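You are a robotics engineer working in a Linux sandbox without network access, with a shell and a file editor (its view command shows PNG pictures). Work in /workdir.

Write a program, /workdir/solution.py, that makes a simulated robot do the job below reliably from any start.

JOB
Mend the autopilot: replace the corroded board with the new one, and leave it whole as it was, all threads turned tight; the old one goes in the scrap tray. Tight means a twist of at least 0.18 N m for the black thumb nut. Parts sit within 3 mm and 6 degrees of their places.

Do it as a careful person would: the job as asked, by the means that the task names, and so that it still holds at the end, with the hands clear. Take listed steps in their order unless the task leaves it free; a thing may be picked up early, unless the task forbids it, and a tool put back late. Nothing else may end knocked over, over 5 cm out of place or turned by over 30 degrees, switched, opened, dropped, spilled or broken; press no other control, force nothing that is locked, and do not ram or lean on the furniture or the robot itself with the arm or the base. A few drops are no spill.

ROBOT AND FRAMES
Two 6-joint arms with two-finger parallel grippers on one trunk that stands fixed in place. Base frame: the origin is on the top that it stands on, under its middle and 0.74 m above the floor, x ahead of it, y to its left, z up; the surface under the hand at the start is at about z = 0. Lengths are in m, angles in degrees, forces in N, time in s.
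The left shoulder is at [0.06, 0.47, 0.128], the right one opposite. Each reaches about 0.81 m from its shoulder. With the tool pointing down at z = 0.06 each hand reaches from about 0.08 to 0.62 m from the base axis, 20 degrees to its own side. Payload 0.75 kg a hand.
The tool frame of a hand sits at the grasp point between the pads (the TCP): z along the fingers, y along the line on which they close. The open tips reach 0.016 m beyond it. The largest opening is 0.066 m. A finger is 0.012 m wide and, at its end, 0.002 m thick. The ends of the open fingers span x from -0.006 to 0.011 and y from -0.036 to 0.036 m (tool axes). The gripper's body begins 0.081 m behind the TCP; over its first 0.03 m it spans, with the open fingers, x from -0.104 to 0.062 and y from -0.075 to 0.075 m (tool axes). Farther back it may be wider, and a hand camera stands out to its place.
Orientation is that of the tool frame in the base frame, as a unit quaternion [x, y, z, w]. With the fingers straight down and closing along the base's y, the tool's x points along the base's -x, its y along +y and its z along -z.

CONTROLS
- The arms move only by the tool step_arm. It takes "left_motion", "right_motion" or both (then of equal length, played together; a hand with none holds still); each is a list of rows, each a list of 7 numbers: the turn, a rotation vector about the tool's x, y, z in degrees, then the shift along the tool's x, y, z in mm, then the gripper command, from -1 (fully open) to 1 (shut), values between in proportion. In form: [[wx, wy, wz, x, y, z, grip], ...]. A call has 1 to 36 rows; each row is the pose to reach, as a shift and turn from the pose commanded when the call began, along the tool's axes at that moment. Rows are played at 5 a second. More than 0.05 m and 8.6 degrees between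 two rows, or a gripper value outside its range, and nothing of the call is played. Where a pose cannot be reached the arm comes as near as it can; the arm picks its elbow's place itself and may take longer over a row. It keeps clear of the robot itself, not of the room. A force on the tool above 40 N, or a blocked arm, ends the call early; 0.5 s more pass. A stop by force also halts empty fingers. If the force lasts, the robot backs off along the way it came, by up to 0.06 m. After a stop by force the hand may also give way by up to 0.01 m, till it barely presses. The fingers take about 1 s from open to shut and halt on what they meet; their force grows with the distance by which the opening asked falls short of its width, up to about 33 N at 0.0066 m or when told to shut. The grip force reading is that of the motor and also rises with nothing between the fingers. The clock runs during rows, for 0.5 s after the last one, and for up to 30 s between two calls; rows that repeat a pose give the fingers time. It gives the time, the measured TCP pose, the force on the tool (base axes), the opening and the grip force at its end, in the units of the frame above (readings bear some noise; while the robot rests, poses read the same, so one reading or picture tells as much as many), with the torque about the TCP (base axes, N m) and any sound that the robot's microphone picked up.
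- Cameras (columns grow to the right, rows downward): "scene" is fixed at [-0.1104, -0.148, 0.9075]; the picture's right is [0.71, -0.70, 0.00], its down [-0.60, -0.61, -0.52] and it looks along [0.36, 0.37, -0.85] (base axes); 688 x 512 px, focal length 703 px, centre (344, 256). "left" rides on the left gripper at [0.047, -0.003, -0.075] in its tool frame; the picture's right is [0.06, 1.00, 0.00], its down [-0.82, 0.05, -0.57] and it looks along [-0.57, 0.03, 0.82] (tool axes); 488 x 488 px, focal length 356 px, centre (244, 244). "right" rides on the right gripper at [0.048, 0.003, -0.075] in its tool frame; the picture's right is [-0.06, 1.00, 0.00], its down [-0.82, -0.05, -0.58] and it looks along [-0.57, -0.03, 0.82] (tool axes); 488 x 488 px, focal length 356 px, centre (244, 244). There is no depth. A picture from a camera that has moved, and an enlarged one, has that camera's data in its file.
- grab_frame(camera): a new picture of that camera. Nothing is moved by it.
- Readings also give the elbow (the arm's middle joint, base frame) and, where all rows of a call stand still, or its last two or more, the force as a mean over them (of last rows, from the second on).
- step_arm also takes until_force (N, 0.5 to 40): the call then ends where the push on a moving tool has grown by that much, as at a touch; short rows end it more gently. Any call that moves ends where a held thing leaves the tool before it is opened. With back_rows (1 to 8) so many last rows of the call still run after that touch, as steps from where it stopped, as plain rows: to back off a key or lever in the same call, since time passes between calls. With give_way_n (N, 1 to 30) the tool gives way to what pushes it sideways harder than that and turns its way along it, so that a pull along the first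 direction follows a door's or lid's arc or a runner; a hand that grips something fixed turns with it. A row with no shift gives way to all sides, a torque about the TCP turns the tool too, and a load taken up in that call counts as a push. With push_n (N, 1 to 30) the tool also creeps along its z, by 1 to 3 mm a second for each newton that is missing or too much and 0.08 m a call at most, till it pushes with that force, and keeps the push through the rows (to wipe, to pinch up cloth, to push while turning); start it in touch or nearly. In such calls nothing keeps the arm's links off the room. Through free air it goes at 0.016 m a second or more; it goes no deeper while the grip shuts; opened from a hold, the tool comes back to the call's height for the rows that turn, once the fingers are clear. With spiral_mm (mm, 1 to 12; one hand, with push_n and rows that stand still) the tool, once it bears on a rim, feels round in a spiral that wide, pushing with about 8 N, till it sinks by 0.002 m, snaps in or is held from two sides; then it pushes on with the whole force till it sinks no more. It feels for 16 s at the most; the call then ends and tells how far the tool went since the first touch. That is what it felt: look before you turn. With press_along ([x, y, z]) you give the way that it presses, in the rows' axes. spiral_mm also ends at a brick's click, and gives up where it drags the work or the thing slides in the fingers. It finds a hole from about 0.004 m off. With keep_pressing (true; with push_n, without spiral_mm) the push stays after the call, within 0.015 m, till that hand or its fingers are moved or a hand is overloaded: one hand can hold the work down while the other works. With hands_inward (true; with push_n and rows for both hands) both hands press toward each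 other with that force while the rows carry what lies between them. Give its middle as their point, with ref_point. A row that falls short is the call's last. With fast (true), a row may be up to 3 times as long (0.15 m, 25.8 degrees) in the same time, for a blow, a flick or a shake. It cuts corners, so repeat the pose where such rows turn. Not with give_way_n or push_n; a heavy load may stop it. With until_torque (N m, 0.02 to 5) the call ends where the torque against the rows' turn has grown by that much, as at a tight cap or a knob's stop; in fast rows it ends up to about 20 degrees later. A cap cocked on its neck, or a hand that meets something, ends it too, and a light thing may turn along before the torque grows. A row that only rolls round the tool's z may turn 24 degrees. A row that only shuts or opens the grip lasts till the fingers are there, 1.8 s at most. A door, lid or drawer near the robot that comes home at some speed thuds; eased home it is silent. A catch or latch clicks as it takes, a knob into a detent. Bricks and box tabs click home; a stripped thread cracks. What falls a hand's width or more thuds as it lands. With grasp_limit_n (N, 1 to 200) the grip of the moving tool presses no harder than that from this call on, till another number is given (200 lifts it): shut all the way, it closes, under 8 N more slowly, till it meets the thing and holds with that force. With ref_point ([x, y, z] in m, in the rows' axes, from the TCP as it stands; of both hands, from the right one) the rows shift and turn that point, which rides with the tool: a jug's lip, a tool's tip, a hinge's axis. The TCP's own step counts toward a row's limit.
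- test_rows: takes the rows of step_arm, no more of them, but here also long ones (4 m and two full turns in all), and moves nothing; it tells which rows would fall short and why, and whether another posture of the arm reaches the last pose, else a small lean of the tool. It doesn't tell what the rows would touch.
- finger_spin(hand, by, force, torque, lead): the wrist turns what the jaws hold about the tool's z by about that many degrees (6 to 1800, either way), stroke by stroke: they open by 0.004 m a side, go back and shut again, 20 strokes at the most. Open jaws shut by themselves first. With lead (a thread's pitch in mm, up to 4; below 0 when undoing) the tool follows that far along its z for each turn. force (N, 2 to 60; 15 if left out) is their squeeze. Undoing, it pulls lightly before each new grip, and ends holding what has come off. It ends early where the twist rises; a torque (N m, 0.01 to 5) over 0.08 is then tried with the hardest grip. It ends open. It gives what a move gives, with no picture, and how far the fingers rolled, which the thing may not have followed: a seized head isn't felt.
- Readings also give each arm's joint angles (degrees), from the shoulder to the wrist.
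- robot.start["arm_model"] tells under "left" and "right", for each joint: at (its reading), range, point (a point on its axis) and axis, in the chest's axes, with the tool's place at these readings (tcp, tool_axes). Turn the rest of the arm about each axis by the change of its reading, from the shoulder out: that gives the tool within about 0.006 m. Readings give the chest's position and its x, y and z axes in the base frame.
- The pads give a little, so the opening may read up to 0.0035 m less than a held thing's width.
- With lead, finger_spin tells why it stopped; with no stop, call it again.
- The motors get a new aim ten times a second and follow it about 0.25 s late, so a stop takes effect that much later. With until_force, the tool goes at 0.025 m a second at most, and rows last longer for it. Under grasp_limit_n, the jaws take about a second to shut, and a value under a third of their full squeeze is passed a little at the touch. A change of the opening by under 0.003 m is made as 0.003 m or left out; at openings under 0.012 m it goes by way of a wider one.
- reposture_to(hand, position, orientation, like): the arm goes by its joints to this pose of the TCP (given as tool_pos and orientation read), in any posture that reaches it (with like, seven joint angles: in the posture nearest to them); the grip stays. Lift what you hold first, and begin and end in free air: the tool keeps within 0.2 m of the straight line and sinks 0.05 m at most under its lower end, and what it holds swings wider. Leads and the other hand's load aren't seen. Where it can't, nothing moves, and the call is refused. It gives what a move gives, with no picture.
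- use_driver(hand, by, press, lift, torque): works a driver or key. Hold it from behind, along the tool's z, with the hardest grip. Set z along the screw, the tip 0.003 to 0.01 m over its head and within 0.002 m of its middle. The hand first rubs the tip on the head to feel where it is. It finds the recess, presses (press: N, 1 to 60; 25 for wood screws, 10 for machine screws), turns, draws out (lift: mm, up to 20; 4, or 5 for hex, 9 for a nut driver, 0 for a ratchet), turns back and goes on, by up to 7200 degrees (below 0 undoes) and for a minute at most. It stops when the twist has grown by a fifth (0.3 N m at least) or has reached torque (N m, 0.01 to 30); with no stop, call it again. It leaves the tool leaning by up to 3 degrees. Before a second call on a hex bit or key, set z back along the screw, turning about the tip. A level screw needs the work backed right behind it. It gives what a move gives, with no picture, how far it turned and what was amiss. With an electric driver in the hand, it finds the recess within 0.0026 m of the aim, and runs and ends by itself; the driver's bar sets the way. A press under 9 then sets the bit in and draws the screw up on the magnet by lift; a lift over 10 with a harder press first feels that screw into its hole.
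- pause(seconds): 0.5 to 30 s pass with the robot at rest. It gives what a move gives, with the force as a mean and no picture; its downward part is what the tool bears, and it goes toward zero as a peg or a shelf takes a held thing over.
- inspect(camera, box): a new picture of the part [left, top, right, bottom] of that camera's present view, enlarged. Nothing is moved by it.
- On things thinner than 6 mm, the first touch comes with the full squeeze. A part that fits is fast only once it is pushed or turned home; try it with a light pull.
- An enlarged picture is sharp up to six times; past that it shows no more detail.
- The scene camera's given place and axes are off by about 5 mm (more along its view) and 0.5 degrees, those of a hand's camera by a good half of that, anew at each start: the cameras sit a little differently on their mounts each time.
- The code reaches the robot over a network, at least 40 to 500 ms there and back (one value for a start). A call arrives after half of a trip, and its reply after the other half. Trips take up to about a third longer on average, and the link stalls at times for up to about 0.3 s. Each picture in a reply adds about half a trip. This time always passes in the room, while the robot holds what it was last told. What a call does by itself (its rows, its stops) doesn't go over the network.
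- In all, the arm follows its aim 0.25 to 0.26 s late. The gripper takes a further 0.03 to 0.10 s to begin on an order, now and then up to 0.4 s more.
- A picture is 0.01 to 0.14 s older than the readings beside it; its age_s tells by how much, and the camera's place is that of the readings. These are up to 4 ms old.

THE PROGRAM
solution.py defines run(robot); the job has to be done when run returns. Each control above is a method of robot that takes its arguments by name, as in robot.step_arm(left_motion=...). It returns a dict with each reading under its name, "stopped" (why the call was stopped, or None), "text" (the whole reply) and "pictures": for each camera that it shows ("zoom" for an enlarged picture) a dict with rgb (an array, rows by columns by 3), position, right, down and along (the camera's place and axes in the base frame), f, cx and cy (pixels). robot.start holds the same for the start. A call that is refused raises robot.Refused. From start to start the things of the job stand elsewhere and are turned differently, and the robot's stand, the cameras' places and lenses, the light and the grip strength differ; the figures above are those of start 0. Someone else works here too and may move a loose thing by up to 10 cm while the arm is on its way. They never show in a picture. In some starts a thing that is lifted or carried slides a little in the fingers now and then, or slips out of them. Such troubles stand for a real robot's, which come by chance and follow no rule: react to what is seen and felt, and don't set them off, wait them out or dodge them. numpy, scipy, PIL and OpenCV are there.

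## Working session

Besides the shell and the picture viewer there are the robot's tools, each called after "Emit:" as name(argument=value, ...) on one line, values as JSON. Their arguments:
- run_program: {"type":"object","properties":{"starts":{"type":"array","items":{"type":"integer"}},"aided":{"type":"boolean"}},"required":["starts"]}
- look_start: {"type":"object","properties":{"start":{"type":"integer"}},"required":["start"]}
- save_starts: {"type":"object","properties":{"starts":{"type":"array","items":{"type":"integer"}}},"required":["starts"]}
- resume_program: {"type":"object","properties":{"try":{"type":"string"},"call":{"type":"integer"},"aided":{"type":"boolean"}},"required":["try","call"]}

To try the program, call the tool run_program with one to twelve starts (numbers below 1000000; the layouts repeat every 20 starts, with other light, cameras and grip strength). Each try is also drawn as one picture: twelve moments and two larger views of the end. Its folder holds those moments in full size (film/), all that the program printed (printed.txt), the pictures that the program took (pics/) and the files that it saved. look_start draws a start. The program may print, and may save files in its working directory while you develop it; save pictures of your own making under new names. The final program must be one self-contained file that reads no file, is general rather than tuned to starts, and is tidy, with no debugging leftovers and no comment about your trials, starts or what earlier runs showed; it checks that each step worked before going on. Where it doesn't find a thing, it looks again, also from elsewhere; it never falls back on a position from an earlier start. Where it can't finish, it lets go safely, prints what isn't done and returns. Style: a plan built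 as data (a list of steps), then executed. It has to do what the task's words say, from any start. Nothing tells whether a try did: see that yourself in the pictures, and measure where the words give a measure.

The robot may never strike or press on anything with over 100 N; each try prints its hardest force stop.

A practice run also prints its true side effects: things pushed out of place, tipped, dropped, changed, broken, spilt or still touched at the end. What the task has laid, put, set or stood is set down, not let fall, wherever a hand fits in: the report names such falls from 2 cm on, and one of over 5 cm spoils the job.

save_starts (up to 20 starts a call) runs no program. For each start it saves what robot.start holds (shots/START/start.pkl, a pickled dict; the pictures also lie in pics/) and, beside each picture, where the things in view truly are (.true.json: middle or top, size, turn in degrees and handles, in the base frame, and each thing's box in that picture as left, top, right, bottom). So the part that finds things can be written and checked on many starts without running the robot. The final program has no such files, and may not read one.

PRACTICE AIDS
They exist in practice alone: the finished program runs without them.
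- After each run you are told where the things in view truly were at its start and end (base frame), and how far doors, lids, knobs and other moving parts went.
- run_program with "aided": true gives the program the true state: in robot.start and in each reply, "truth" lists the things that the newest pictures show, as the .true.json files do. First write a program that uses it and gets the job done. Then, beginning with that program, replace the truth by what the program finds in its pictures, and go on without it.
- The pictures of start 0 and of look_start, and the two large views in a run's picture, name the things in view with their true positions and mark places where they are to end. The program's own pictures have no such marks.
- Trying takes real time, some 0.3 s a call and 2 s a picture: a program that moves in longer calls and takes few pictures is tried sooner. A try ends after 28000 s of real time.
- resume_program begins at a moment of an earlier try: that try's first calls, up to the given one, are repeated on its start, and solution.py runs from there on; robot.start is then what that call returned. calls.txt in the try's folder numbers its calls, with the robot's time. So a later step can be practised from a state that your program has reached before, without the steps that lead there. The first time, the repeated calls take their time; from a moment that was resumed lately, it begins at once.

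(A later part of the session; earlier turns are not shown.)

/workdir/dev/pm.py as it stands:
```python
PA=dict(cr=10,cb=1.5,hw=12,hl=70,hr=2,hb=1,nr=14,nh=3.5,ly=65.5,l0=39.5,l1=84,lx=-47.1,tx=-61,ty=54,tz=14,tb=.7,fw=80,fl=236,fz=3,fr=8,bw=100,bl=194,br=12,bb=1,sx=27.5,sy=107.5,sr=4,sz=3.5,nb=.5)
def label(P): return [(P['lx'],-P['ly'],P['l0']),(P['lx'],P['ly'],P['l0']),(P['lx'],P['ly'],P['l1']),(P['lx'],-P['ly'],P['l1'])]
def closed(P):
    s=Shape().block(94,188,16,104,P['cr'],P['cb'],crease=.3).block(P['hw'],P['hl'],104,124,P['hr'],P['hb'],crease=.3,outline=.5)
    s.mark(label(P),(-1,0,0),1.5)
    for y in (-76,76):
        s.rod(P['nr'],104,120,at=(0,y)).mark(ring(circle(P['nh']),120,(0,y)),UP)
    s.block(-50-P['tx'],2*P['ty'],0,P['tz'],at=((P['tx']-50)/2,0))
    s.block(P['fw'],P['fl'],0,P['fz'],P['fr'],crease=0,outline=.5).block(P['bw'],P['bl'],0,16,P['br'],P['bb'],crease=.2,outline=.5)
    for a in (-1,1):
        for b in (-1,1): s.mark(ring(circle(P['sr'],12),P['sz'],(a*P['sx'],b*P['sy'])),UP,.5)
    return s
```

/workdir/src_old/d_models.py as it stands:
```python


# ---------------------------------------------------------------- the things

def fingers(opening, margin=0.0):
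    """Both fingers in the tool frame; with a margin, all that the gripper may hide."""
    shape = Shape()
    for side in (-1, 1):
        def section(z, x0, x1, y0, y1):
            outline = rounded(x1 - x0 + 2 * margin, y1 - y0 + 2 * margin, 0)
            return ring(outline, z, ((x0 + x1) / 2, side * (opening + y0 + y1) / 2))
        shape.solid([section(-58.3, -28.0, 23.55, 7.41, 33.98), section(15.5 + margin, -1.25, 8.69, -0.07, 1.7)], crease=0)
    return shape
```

```bash
cd /workdir; ls; wc -l src/*; cat dev/mk.sh; cat src/a_geom.py src/b_shapes.py
```

```text
__pycache__
dev
mont.py
pics
runs
shots
solution.py
src
src_old
start0
  118 src/a_geom.py
  127 src/b_shapes.py
  234 src/c_view.py
   89 src/d_models.py
  136 src/e_chain.py
  302 src/f_arm.py
  140 src/g_bench.py
 1146 total
#!/bin/bash
cd /workdir
cat src/[a-f]_*.py dev/rec.py dev/pm.py dev/pm2.py > solution.py
python3 -c "
import pickle
for n in 'PA','PB': print(n+'=',{k:round(float(v),2) for k,v in pickle.load(open(f'dev/{n}.pkl','rb')).items()})" >> solution.py
grep -v '^PA=%s' $1 >> solution.py; python3 -m py_compile solution.py; date
"""Mends the autopilot: opens it, swaps the corroded board for the new one and closes it tight.

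Lengths are in mm and angles in degrees. Poses are 4 x 4 matrices, often stacks of them.
The job itself is the list PLAN at the end of the file.
"""

from functools import cached_property

import cv2
import numpy as np
from scipy.spatial.transform import Rotation


class Stuck(Exception):
    """A step can't be finished."""


class Mishap(Exception):
    """A try at a step has gone wrong; the step may be tried again."""


# ---------------------------------------------------------------- geometry

UP = np.array([0.0, 0.0, 1.0])
inv = np.linalg.inv
norm = np.linalg.norm


def unit(v):
    return np.asarray(v, float) / norm(v, axis=-1, keepdims=True)


def vector(*parts):
    return np.stack(np.broadcast_arrays(*parts), axis=-1).astype(float)


def grid(*axes):
    return vector(*np.meshgrid(*axes, indexing="ij")).reshape(-1, len(axes))


def spin(turns):
    """Rotation matrices from rotation vectors."""
    turns = np.array(turns, float)
    return Rotation.from_rotvec(turns.reshape(-1, 3), degrees=True).as_matrix().reshape(turns.shape + (3,))


def pose(place=(0, 0, 0), axes=np.eye(3)):
    T = np.zeros(np.broadcast_shapes(np.shape(place)[:-1], axes.shape[:-2]) + (4, 4))
    T[..., :3, :3], T[..., :3, 3], T[..., 3, 3] = axes, place, 1
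    return T


def shift(x=0.0, y=0.0, z=0.0):
    return pose(vector(x, y, z))


def turn(x=0.0, y=0.0, z=0.0):
    return pose(axes=spin(vector(x, y, z)))


def upright(columns):
    """The rotation matrix nearest to these three rounded axes."""
    return Rotation.from_matrix(np.transpose(columns)).as_matrix()


def rotvec(T):
    turns = Rotation.from_matrix(T[..., :3, :3].reshape(-1, 3, 3)).as_rotvec(degrees=True)
    return turns.reshape(T.shape[:-2] + (3,))


def apply(T, points):
    place = T[..., :3, 3] if np.ndim(points) == 1 else T[..., None, :3, 3]
    return np.asarray(points, float) @ np.swapaxes(T[..., :3, :3], -1, -2) + place


def gap(A, B):
    """The shift and the turn, in base axes, that take pose A to pose B."""
    return np.concatenate([B[..., :3, 3] - A[..., :3, 3], rotvec(B @ inv(A))], axis=-1)


def nudge(T, d):
    """Pose T shifted by d[:3] and turned about its own origin by d[3:], in base axes."""
    return pose(T[..., :3, 3] + d[..., :3], spin(d[..., 3:]) @ T[..., :3, :3])


def near(A, B, distance, angle=180.0):
    d = gap(A, B)
    return norm(d[:3]) < distance and norm(d[3:]) < angle


def yaw_of(T):
    return np.degrees(np.arctan2(T[1, 0] - T[0, 1], T[0, 0] + T[1, 1]))


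def flatten(T, rest):
    """The pose nearest to T that is the resting pose, shifted and turned on its level."""
    return shift(*T[:2, 3]) @ turn(z=yaw_of(T @ inv(rest))) @ shift(*-rest[:2, 3]) @ rest


def lever(arm):
    """How a small shift and turn of one point shows at another, that far from it."""
    L = np.eye(6)
    L[:3, 3:] = np.radians(np.cross(np.eye(3), arm)).T
    return L


def doubt(place, angle, about=(0, 0, 0)):
    """A pose's covariance, from spreads of place and of angle about a point that far from its origin."""
    L = lever(-np.asarray(about, float))
    return L @ np.diag(np.r_[np.broadcast_to(place, 3), np.broadcast_to(angle, 3)] ** 2.0) @ L.T


def sliding(distance, angle):
    """The covariance of a thing that may have slid and turned on the table."""
    return doubt((distance, distance, 0.05), (0.05, 0.05, angle))


DOWN = turn(y=180)


# ---------------------------------------------------------------- shapes

def rounded(width, length, radius, steps=3):
    """The corners of a rectangle with rounded corners, counter-clockwise."""
    if radius <= 0:
        return np.array([[1, 1], [-1, 1], [-1, -1], [1, -1]]) * [width / 2, length / 2]
    corners = []
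    for k, centre in enumerate(rounded(width - 2 * radius, length - 2 * radius, 0)):
        a = (k + np.linspace(0, 1, steps + 1)) * np.pi / 2
        corners.append(centre + radius * np.c_[np.cos(a), np.sin(a)])
    return np.vstack(corners)


def circle(radius, steps=24):
    a = np.arange(steps) * 2 * np.pi / steps
    return radius * np.c_[np.cos(a), np.sin(a)]


def ring(outline, z, at=(0, 0)):
    return np.c_[np.add(outline, at), np.full(len(outline), float(z))]


def box(low, high, T=np.eye(4)):
    """A box as the pose of its middle and its half sizes."""
    return T @ pose(np.add(low, high) / 2), np.subtract(high, low) / 2


def distances(points, boxes):
    """How far each point lies outside the nearest box; negative inside."""
    least = np.full(points.shape[:-1], np.inf)
    for T, half in boxes:
        beyond = np.abs((points - T[:3, 3]) @ T[:3, :3]) - half
        least = np.minimum(least, norm(np.maximum(beyond, 0), axis=-1) + np.minimum(beyond.max(axis=-1), 0))
    return least


class Shape:
    """Convex solids, the edges that they show in a picture, and probes: points of a known colour."""

    def __init__(self):
        self.solids, self.boxes, self.probes = [], [], {}
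        self.edges = np.zeros((0, 4, 3))
        self.weights = np.zeros((0, 2))

    def _add_edges(self, start, end, first, second, crease, outline):
        rows = np.stack(np.broadcast_arrays(start, end, first, second), axis=1)
        self.edges = np.concatenate([self.edges, rows])
        self.weights = np.concatenate([self.weights, vector(crease, outline, np.zeros(len(rows)))[:, :2]])

    def solid(self, rings, crease=0.3, outline=1.0):
        """A stack of rings; crease and outline weigh its inner edges and its silhouette."""
        rings = np.array(rings, float)
        after = np.roll(rings, -1, axis=1)
        sides = unit(np.cross(after[:-1] - rings[:-1], rings[1:] - rings[:-1]))
        faces = [-UP, *sides, UP]
        for k in range(len(rings)):
            sharp = np.sum(faces[k] * faces[k + 1], axis=-1) < 0.8
            self._add_edges(rings[k], after[k], faces[k], faces[k + 1], crease * sharp, outline)
        for k, side in enumerate(sides):
            before = np.roll(side, 1, axis=0)
            sharp = np.sum(side * before, axis=-1) < 0.5
            self._add_edges(rings[k], rings[k + 1], side, before, crease * sharp, outline)
        normals, corners = np.vstack([-UP, UP, *sides]), rings.reshape(-1, 3)
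        self.solids.append((normals, (corners @ normals.T).max(axis=0)))
        self.boxes.append(box(corners.min(axis=0), corners.max(axis=0)))
        return self

    def block(self, width, length, low, high, radius=0.0, bevel=0.0, at=(0, 0), **weights):
        rings = [ring(rounded(width, length, radius), z, at) for z in (low, high - bevel)]
        if bevel:
            inner = rounded(width - 2 * bevel, length - 2 * bevel, max(radius - bevel, 0.1 * radius))
            rings.append(ring(inner, high, at))
        return self.solid(rings, **weights)

    def rod(self, radius, low, high, bevel=0.0, at=(0, 0), **weights):
        rings = [ring(circle(radius), z, at) for z in (low, high - bevel)]
        if bevel:
            rings.append(ring(circle(radius - bevel), high, at))
        return self.solid(rings, **weights)

    def mark(self, points, normal=UP, weight=1.0):
        """A closed line on a face: the border of a label, the rim of a hole."""
        points = np.array(points, float)
        self._add_edges(points, np.roll(points, -1, axis=0), normal, normal, weight, 0.0)
        return self

    def probe(self, colour, points):
        self.probes[colour] = np.array(points, float)
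        return self

    def join(self, other, T):
        """Adds the solids and edges of another shape that stands at T."""
        edges = other.edges @ T[:3, :3].T
        edges[:, :2] += T[:3, 3]
        self.edges, self.weights = np.concatenate([self.edges, edges]), np.concatenate([self.weights, other.weights])
        for normals, reach in other.solids:
            turned = normals @ T[:3, :3].T
            self.solids.append((turned, reach + turned @ T[:3, 3]))
        self.boxes += [(T @ middle, half) for middle, half in other.boxes]
        return self

    @cached_property
    def frame(self):
        """Points along the edges of its boxes."""
        points = []
        for middle, half in self.boxes:
            marks = grid(*(np.linspace(-1, 1, int(h // 18) + 2) for h in half))
            points.append(apply(middle, marks[np.sum(np.abs(marks) == 1, axis=1) > 1] * half))
        return np.vstack(points)

    def hidden(self, eye, points):
        """Which points the solids hide from the eye; all in the shape's own frame."""
        out = np.zeros(len(points), bool)
        rays = points - eye
        ways = unit(rays)
        for (normals, reach), (middle, half) in zip(self.solids, self.boxes):
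            toward = middle[:3, 3] - eye
            close = np.flatnonzero(~out & (toward @ toward - (ways @ toward) ** 2 < half @ half))
            if len(close):
                slope = rays[close] @ normals.T
                t = (reach - 0.2 - normals @ eye) / np.where(slope == 0, 1e-12, slope)
                enter = np.where(slope < 0, t, 0.0).max(axis=1)
                leave = np.where(slope >= 0, t, 1.0).min(axis=1)
                out[close] = enter < np.minimum(leave, 1.0)
        return out
```

```bash
cd /workdir; cat src/c_view.py src/d_models.py
```

```text
# ---------------------------------------------------------------- pictures

HUES = {"red": (-3, 20, 0.6, 9.0), "pink": (15, 18, 0.22, 0.6), "blue": (131, 20, 0.15, 0.8), "green": (-142, 30, 0.2, 9.0)}
TABLE = grid(np.arange(-40, 520, 10), np.arange(-560, 561, 10), [0])


class View:
    """A picture with its lens, its camera's pose and the colour that the table has in this camera."""

    def __init__(self, picture, white=None):
        self.tone = np.asarray(picture["rgb"], np.float32)
        self.size = np.array(self.tone.shape[1::-1])
        self.f = float(picture["f"])
        self.centre = np.array([picture["cx"], picture["cy"]], float) - 0.5
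        axes = upright([picture["right"], picture["down"], picture["along"]])
        self.pose = pose(np.array(picture["position"]) * 1000, axes)
        self.blockers, self.maps = [], {}
        self.logs = np.log(cv2.GaussianBlur(self.tone, (0, 0), 1.0) + 6)
        if white is None:
            u, v = self.project(TABLE[self.sees(TABLE)]).astype(int).T
            light = self.logs[v, u].sum(axis=1)
            white = np.median(self.logs[v, u][light >= np.percentile(light, 40)], axis=0)
        self.white = white

    def project(self, points):
        local = (points - self.pose[:3, 3]) @ self.pose[:3, :3]
        return local[..., :2] / np.maximum(local[..., 2:], 1.0) * self.f + self.centre

    def sees(self, points, scene=(), border=3):
        """Which points lie in the picture, hidden neither by the fingers nor by the scene."""
        pixels, eye = self.project(points), self.pose[:3, 3]
        ok = np.all((pixels > border) & (pixels < self.size - 1 - border), axis=1)
        ok &= (points - eye) @ self.pose[:3, 2] > 10
        for shape, T in [*[(s, self.pose @ L) for s, L in self.blockers], *scene]:
            back = inv(T)
            ok[ok] = ~shape.hidden(apply(back, eye), apply(back, points[ok]))
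        return ok

    @cached_property
    def colours(self):
        """Each pixel's hue, depth of colour and lightness against the table, and whether the fingers leave it free."""
        red, green, blue = cv2.split((self.logs - self.white).astype(np.float32))
        hue, depth = np.degrees(np.arctan2(blue - green, red - green)), np.hypot(red - green, blue - green)
        light = (red + green + blue) / 3
        u, v = self.project(TABLE[self.sees(TABLE)]).astype(int).T
        grey = light[v, u][(depth[v, u] < 0.1) & (light[v, u] > -0.5)]
        light -= np.median(grey) if len(grey) > 20 else 0.0
        coarse = grid(*(np.linspace(4, n - 5, 96) for n in self.size))
        free = self.sees(apply(self.pose, np.c_[(coarse - self.centre) / self.f, np.ones(len(coarse))] * 300))
        free = cv2.resize(free.reshape(96, 96).T.astype(np.float32), tuple(map(int, self.size))) > 0.9
        return hue, depth, light, free

    def evidence(self, colour, points):
        """Per point: 1 where it shows the colour, -1 where it shows bare table, 0 where it may be hidden."""
        if colour not in self.maps:
            hue, depth, light, free = self.colours
            against = (depth < 0.12) & (light > -0.45)
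            if colour in HUES:
                middle, width, least, most = HUES[colour]
                match = (np.abs(hue - middle) < width) & (depth > least) & (depth < most)
            elif colour == "grey":
                match, against = against, ~against
            else:
                match = {"black": (light < -0.6) & (depth < 0.16), "ink": light < -0.15,
                         "cream": (light > 0.12) & (depth < 0.2)}[colour]
            self.maps[colour] = np.pad(np.where(match, 1, -1 * against) * free, 1).astype(np.int8)
        pixels = np.clip(self.project(points) + 1.5, 0, self.size + 1).astype(np.int32)
        return self.maps[colour][pixels[..., 1], pixels[..., 0]]

    def agreement(self, shape, T):
        """How well the colours in view bear out that the shape stands at T, from -1 to 1."""
        marks = [self.evidence(colour, points[self.sees(points)])
                 for colour, points in ((colour, apply(T, points)) for colour, points in shape.probes.items())]
        return min((float(m.mean()) for m in marks if len(m)), default=0.0)

    def contour(self, shape, T, scene=(), spacing=5.0):
        """The visible edges as points and directions in the shape's frame, with weights."""
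        eye = apply(inv(T), self.pose[:3, 3])
        start, end, first, second = shape.edges.transpose(1, 0, 2)
        toward = unit(eye - (start + end) / 2)
        a, b = np.sum(first * toward, axis=1), np.sum(second * toward, axis=1)
        weight = np.where(a * b < 0, shape.weights[:, 1], shape.weights[:, 0] * (np.minimum(a, b) > 0.1))
        pixels = norm(self.project(apply(T, end)) - self.project(apply(T, start)), axis=1)
        total = np.r_[0, np.cumsum(np.minimum(pixels, 1500) * (weight > 0))]
        marks = np.arange(spacing / 2, total[-1], spacing)
        edge = np.searchsorted(total, marks) - 1
        ways = (end - start)[edge]
        points = start[edge] + ways * ((marks - total[edge]) / (total[edge + 1] - total[edge]))[:, None]
        ok = self.sees(apply(T, points), [(shape, T), *scene])
        return points[ok], ways[ok], weight[edge[ok]]

    def normals(self, T, points, ways):
        along = self.project(apply(T, points + 1e-3 * ways)) - self.project(apply(T, points))
        return np.c_[-along[:, 1], along[:, 0]] / (norm(along, axis=1, keepdims=True) + 1e-12)

    def steps(self, pixels, normals, reach):
        """Along each normal: the offsets of the colour steps within reach, and their strengths."""
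        offsets = np.arange(-reach - 3, reach + 3.01, 0.5)
        along = np.c_[normals[:, 1], -normals[:, 0]]
        profile = 0
        for side in (-2, -1, 0, 1, 2):
            grid = ((pixels + side * along)[:, None] + offsets[:, None] * normals[:, None]).astype(np.float32)
            profile = profile + cv2.remap(self.tone, grid[..., 0], grid[..., 1], cv2.INTER_LINEAR,
                                          borderMode=cv2.BORDER_REPLICATE) / 5
        kernel = np.arange(-5, 6) * np.exp(-np.arange(-5, 6) ** 2 / 6.0)
        kernel = (kernel / kernel[kernel > 0].sum()).astype(np.float32)
        slope = norm(cv2.filter2D(profile, -1, kernel[None]), axis=2)[:, 5:-5]
        low, mid, high = slope[:, :-2], slope[:, 1:-1], slope[:, 2:]
        peak = (mid > low) & (mid >= high)
        fine = 0.25 * (low - high) / np.minimum(low - 2 * mid + high, -1e-9)
        return offsets[6:-6] + fine * peak, mid * peak / (profile[:, 6:-6].mean(axis=2) + 24)

    @cached_property
    def edge_maps(self):
        """For twelve directions, how clearly a colour step runs across each pixel."""
        tone = cv2.GaussianBlur(np.log(self.tone + 24), (0, 0), 1.0)
        gx, gy = (cv2.Sobel(tone, -1, dx, 1 - dx, scale=0.35) for dx in (1, 0))
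        xx, xy, yy = (cv2.GaussianBlur((a * b).sum(axis=2), (0, 0), 1.0) for a, b in ((gx, gx), (gx, gy), (gy, gy)))
        maps = []
        for angle in np.arange(12) * np.pi / 12:
            c, s = float(np.cos(angle)), float(np.sin(angle))
            across = np.maximum(xx * c * c + 2 * xy * c * s + yy * s * s, 0)
            clear = np.sqrt(across) - 1.5 * np.sqrt(np.maximum(xx + yy - across, 0))
            maps.append(cv2.GaussianBlur(np.clip(clear / 0.15, 0, 1), (0, 0), 1.5))
        return maps


class Fit:
    """A shape's pose as found in pictures. support is the share of its edges that were seen."""

    def __init__(self, T, support=0.0, count=0, information=np.zeros((6, 6))):
        self.pose, self.support, self.count, self.information = T, support, count, information


def flow(view, T, points):
    """The points' pixels, and how these move with the six numbers of a nudge."""
    world = apply(T, points)
    local = apply(inv(view.pose), world)
    lens = np.zeros((len(points), 2, 3))
    lens[:, 0, 0] = lens[:, 1, 1] = 1
    lens[:, :, 2] = -local[:, :2] / local[:, 2:]
    lens = lens * (view.f / local[:, 2])[:, None, None] @ view.pose[:3, :3].T
    return view.project(world), np.dstack([lens, np.radians(np.cross((world - T[:3, 3])[:, None], lens))])


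def refine(view, shape, start, prior, covariance, scene, reaches=(7, 4, 2.5)):
    """Pulls the shape's edges onto the nearest colour steps in the view."""
    T, belief = start, inv(covariance)
    for reach in reaches:
        points, ways, weight = view.contour(shape, T, scene, spacing=4.0)
        if len(points) < 12:
            return Fit(start)
        normals = view.normals(T, points, ways)
        pixels, jacobian = flow(view, T, points)
        slope = np.einsum("ni,nij->nj", normals, jacobian)
        offset, strength = view.steps(pixels, normals, reach)
        best = np.argsort(-strength, axis=1)[:, :3]
        offset, strength = np.take_along_axis(offset, best, 1), np.take_along_axis(strength, best, 1)
        clear = np.clip((strength - 0.04) / 0.14, 0, 1)
        drift, d, rows = gap(prior, T), np.zeros(6), np.arange(len(weight))
        for width in reach * np.array([0.7, 0.5, 0.4, 0.3, 0.25, 0.25]):
            miss = offset - (slope @ d)[:, None]
            trust = clear * (strength / (strength.max(axis=1, keepdims=True) + 1e-9)) / (1 + (miss / width) ** 2) ** 2
            pick = trust.argmax(axis=1)
            w = weight * trust[rows, pick] / max(1.0, width) ** 2
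            information = (slope * w[:, None]).T @ slope
            d = np.linalg.solve(information + belief, (slope * w[:, None]).T @ offset[rows, pick] - belief @ drift)
        T = nudge(T, d)
    seen = (clear * np.exp(-(miss / 1.2) ** 2)).max(axis=1)
    return Fit(T, float(weight @ seen / weight.sum()), float(weight @ seen), information)


def guesses(view, shape, prior, covariance, scene, keep=3):
    """The poses within the prior's spread at which the shape's edges meet most colour steps."""
    points, tangents, weight = view.contour(shape, prior, scene, spacing=7.0)
    if len(points) < 10:
        return []
    root = np.linalg.cholesky(covariance)
    _, jacobian = flow(view, prior, points)
    mean = jacobian.mean(axis=0) @ root
    radius = int(np.clip(2.5 * norm(mean, 2), 4, 70))
    _, size, ways = np.linalg.svd((jacobian @ root - mean).reshape(-1, 6) / np.sqrt(len(points)), full_matrices=False)
    counts = np.minimum((2.2 * size[:3] / 3.0 + 0.5).astype(int), (7, 3, 2))
    marks = [np.arange(-n, n + 1) * 2.2 / (n + 0.5) for n in counts]
    maps = [np.pad(m, 3 * radius) for m in view.edge_maps]
    found = []
    for steps in grid(*marks):
        d = steps @ ways[:3]
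        d -= np.linalg.pinv(mean, rcond=0.05) @ mean @ d
        T = nudge(prior, root @ d)
        normals = view.normals(T, points, tangents)
        pixels = np.clip(np.round(view.project(apply(T, points))).astype(int), -2 * radius, view.size + 2 * radius - 1)
        bins = np.round(np.arctan2(normals[:, 1], normals[:, 0]) / np.pi * 12).astype(int) % 12
        score = np.zeros((2 * radius + 1,) * 2, np.float32)
        for (u, v), k, w in zip(pixels + 2 * radius, bins, weight):
            score += np.float32(w) * maps[k][v:v + len(score), u:u + len(score)]
        v, u = np.unravel_index(score.argmax(), score.shape)
        found.append((score.max(), T, np.array([u, v]) - radius))
    poses = []
    for _, T, slide in sorted(found, key=lambda item: -item[0])[:keep]:
        goal = view.project(apply(T, points)) + slide
        for _ in range(3):
            pixels, jacobian = flow(view, T, points)
            A = jacobian.reshape(-1, 6) / np.sqrt(len(points))
            b = (goal - pixels).ravel() / np.sqrt(len(points))
            T = nudge(T, np.linalg.solve(A.T @ A + inv(covariance), A.T @ b - inv(covariance) @ gap(prior, T)))
        poses.append(T)
    return poses


def locate(view, shape, prior, covariance, scene=()):
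    """The best fit of the shape's edges near the prior."""
    starts = [prior, *guesses(view, shape, prior, covariance, scene)]
    best = max((refine(view, shape, T, prior, covariance, scene) for T in starts), key=lambda fit: fit.count * fit.support)
    return refine(view, shape, best.pose, prior, covariance, scene, reaches=(4, 2.5, 2))


def scan(view, shape, starts, places, keep=3):
    """Of all starts shifted to all places, the distinct poses at which the probes meet their colours best."""
    score = np.zeros((len(starts), len(places)))
    for colour, points in shape.probes.items():
        for k, probes in enumerate(apply(starts, points)):
            score[k] += view.evidence(colour, places[:, None] + probes).mean(axis=1) / len(shape.probes)
    found = []
    while len(found) < keep and score.size and score.max() > 0.3:
        k, n = np.unravel_index(score.argmax(), score.shape)
        alike = np.outer(norm(gap(starts[k], starts)[:, 3:], axis=1) < 25, norm(places - places[n], axis=1) < 25)
        middle = np.nonzero(alike & (score > score.max() - 0.03))
        k = middle[0][len(middle[0]) // 2]
        found.append((float(score.max()), pose(places[middle[1]].mean(axis=0)) @ starts[k]))
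        score[alike] = -1
    return found


# ---------------------------------------------------------------- the things' shapes

STUDS = (76, -76)
SLOTS = (0, 42, -42)
TRAY_FLOOR = 4.0


def fingers_shape(opening, margin=0.0):
    """Both fingers in the tool frame; with a margin, all that the gripper may hide."""
    shape = Shape()
    for side in (-1, 1):
        def section(z, x0, x1, y0, y1):
            outline = rounded(x1 - x0 + 2 * margin, y1 - y0 + 2 * margin, 0)
            return ring(outline, z, ((x0 + x1) / 2, side * (opening + y0 + y1) / 2))
        shape.solid([section(-58.3, -28.0, 23.55, 7.41, 33.98), section(15.5 + margin, -1.25, 8.69, -0.07, 1.7)], crease=0)
    return shape


def autopilot_shape():
    """The fixed part; its probes are those of the closed autopilot."""
    shape = Shape().block(79.3, 235.4, 0, 4.2, 6, crease=0, outline=0.5).block(100, 194.4, 0, 16, 10.6, 0.8, outline=0.5)
    shape.block(10, 107.4, 0, 14.7, at=(-55, 0), crease=0.5)
    shape.block(86, 180, 16, 35.8, 6.2, 3, outline=0.5).mark(ring(rounded(77.5, 171.5, 2.5), 35.8))
    for at in grid([-27, 27], [-108, 108]):
        shape.mark(ring(circle(3.9, 12), 4.6, at), weight=0.5)
    for y in STUDS:
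        shape.rod(6.1, 35.8, 86.7, at=(0, y), outline=0.5).rod(3, 86.7, 113, 1, at=(0, y))
    return shape.probe("blue", cover_shape().probes["blue"] + (0, 0, 16)).probe("green", grid([-56], range(-48, 49, 12), [7]))


def cover_shape():
    shape = Shape().block(94, 188, 0, 88, 10, 2).block(12.7, 70, 88, 108, 1.7, 0.5, outline=0.5)
    shape.mark([(-47.4, -65.2, 23.8), (-47.4, 65.2, 23.8), (-47.4, 65.2, 68.3), (-47.4, -65.2, 68.3)], (-1, 0, 0), 1.5)
    for y in STUDS:
        shape.mark(ring(circle(4, 12), 88, (0, y)))
    return shape.probe("blue", np.r_[grid([-39, 0, 39], [-84, -42, 0, 42, 84], [82]), grid([-39, 39], [-84, 84], [8, 45])])


def bar_shape():
    shape = Shape().block(16, 170, 0, 12, 2.9, 0.6)
    for y in STUDS:
        shape.mark(ring(circle(5.3, 12), 12, (0, y)))
    shape.probe("grey", np.r_[grid([-26, 26], [-70, 0, 70], [6]), grid([0], [-104, 104], [6])])
    return shape.probe("cream", grid([0], np.linspace(-66, 66, 13), [6]))


def nut_shape():
    shape = Shape().rod(9.5, 0, 3.5, outline=0.5).rod(13.3, 3.5, 16, crease=0.5).mark(ring(circle(3.3), 16))
    return shape.probe("black", ring(circle(8, 8), 10)).probe("grey", ring(circle(26, 10), 10))


def board_shape():
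    """The plug points down; the lettering on the handle reads toward +x."""
    shape = Shape().block(64, 12, 54.7, 66, 0.8, 0.6).block(64, 1.65, 12.1, 54.7, crease=0, outline=0.5)
    plug = [(28.2, 4.1), (-28.2, 4.1), (-24.05, -4.1), (24.05, -4.1)]
    shape.solid([ring(plug, 0), ring(plug, 12.1)], crease=0, outline=0.3)
    return shape.probe("green", np.r_[grid([-28, -24, 24, 28], [0], [57, 62]), grid([-27, 27], [0], [20, 35, 48])])


def stand_shape():
    return Shape().block(90.7, 64.6, 0, 14.5, 4.3, 0.7).probe("pink", grid([-38, -19, 0, 19, 38], [-26, -14, 14, 26], [10]))


def tray_shape():
    shape = Shape().solid([ring(rounded(size, size, size / 2 - 48), z) for size, z in ((118, 0), (126, 5), (130, 35))])
    return shape.probe("red", np.r_[grid(*[[-55, -25, 25, 55]] * 2, [28]), grid([-48, 48], [-48, 48], [6])])


def leaflet_shape():
    """A printed sheet that leans back on its foot; the probes lie on its figures and on blank paper."""
    sheet = Shape().block(420, 305, -2, 0, at=(0, 152.5), crease=1.0)
    for u, v in grid([-151.5, -50.5, 50.5, 151.5], [74, 206]):
        sheet.mark(ring(rounded(101, 132, 0), 0, (u, v)), weight=0.3)
    lean = shift(x=-96.5) @ turn(y=30) @ turn(z=-90) @ turn(x=90)
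    ink = [(-170, 205), (-140, 195), (-62, 214), (-38, 202), (54, 213), (-175, 88), (-150, 85), (-125, 62),
           (-15, 126), (25, 95), (50, 85), (76, 64), (122, 76), (150, 66), (180, 56)]
    blank = np.r_[grid([10, 70, 130, 190], [290]), grid([-185, -85, 15, 115], [155]), grid([20, 80, 120, 185], [22]),
                  [(-125, 250), (-150, 255), (45, 250), (75, 125), (125, 105), (180, 105), (-60, 122), (185, 232)]]
    shape = Shape().join(sheet, lean).block(193, 420, 0, 2, crease=0, outline=0)
    return shape.probe("ink", apply(lean, ring(ink, 0))).probe("cream", apply(lean, ring(blank, 0)))


def fixtures():
    """The table, the trunk and the arms' feet, as boxes."""
    return [box((-900, -900, -200), (900, 900, 0)), box((-45, -45, 0), (45, 45, 90)),
            box((-25, -25, 0), (25, 25, 600), shift(z=70) @ turn(y=-19)),
            *(box((-130, y - 100, 0), (160, y + 100, 100)) for y in (470, -470))]
```

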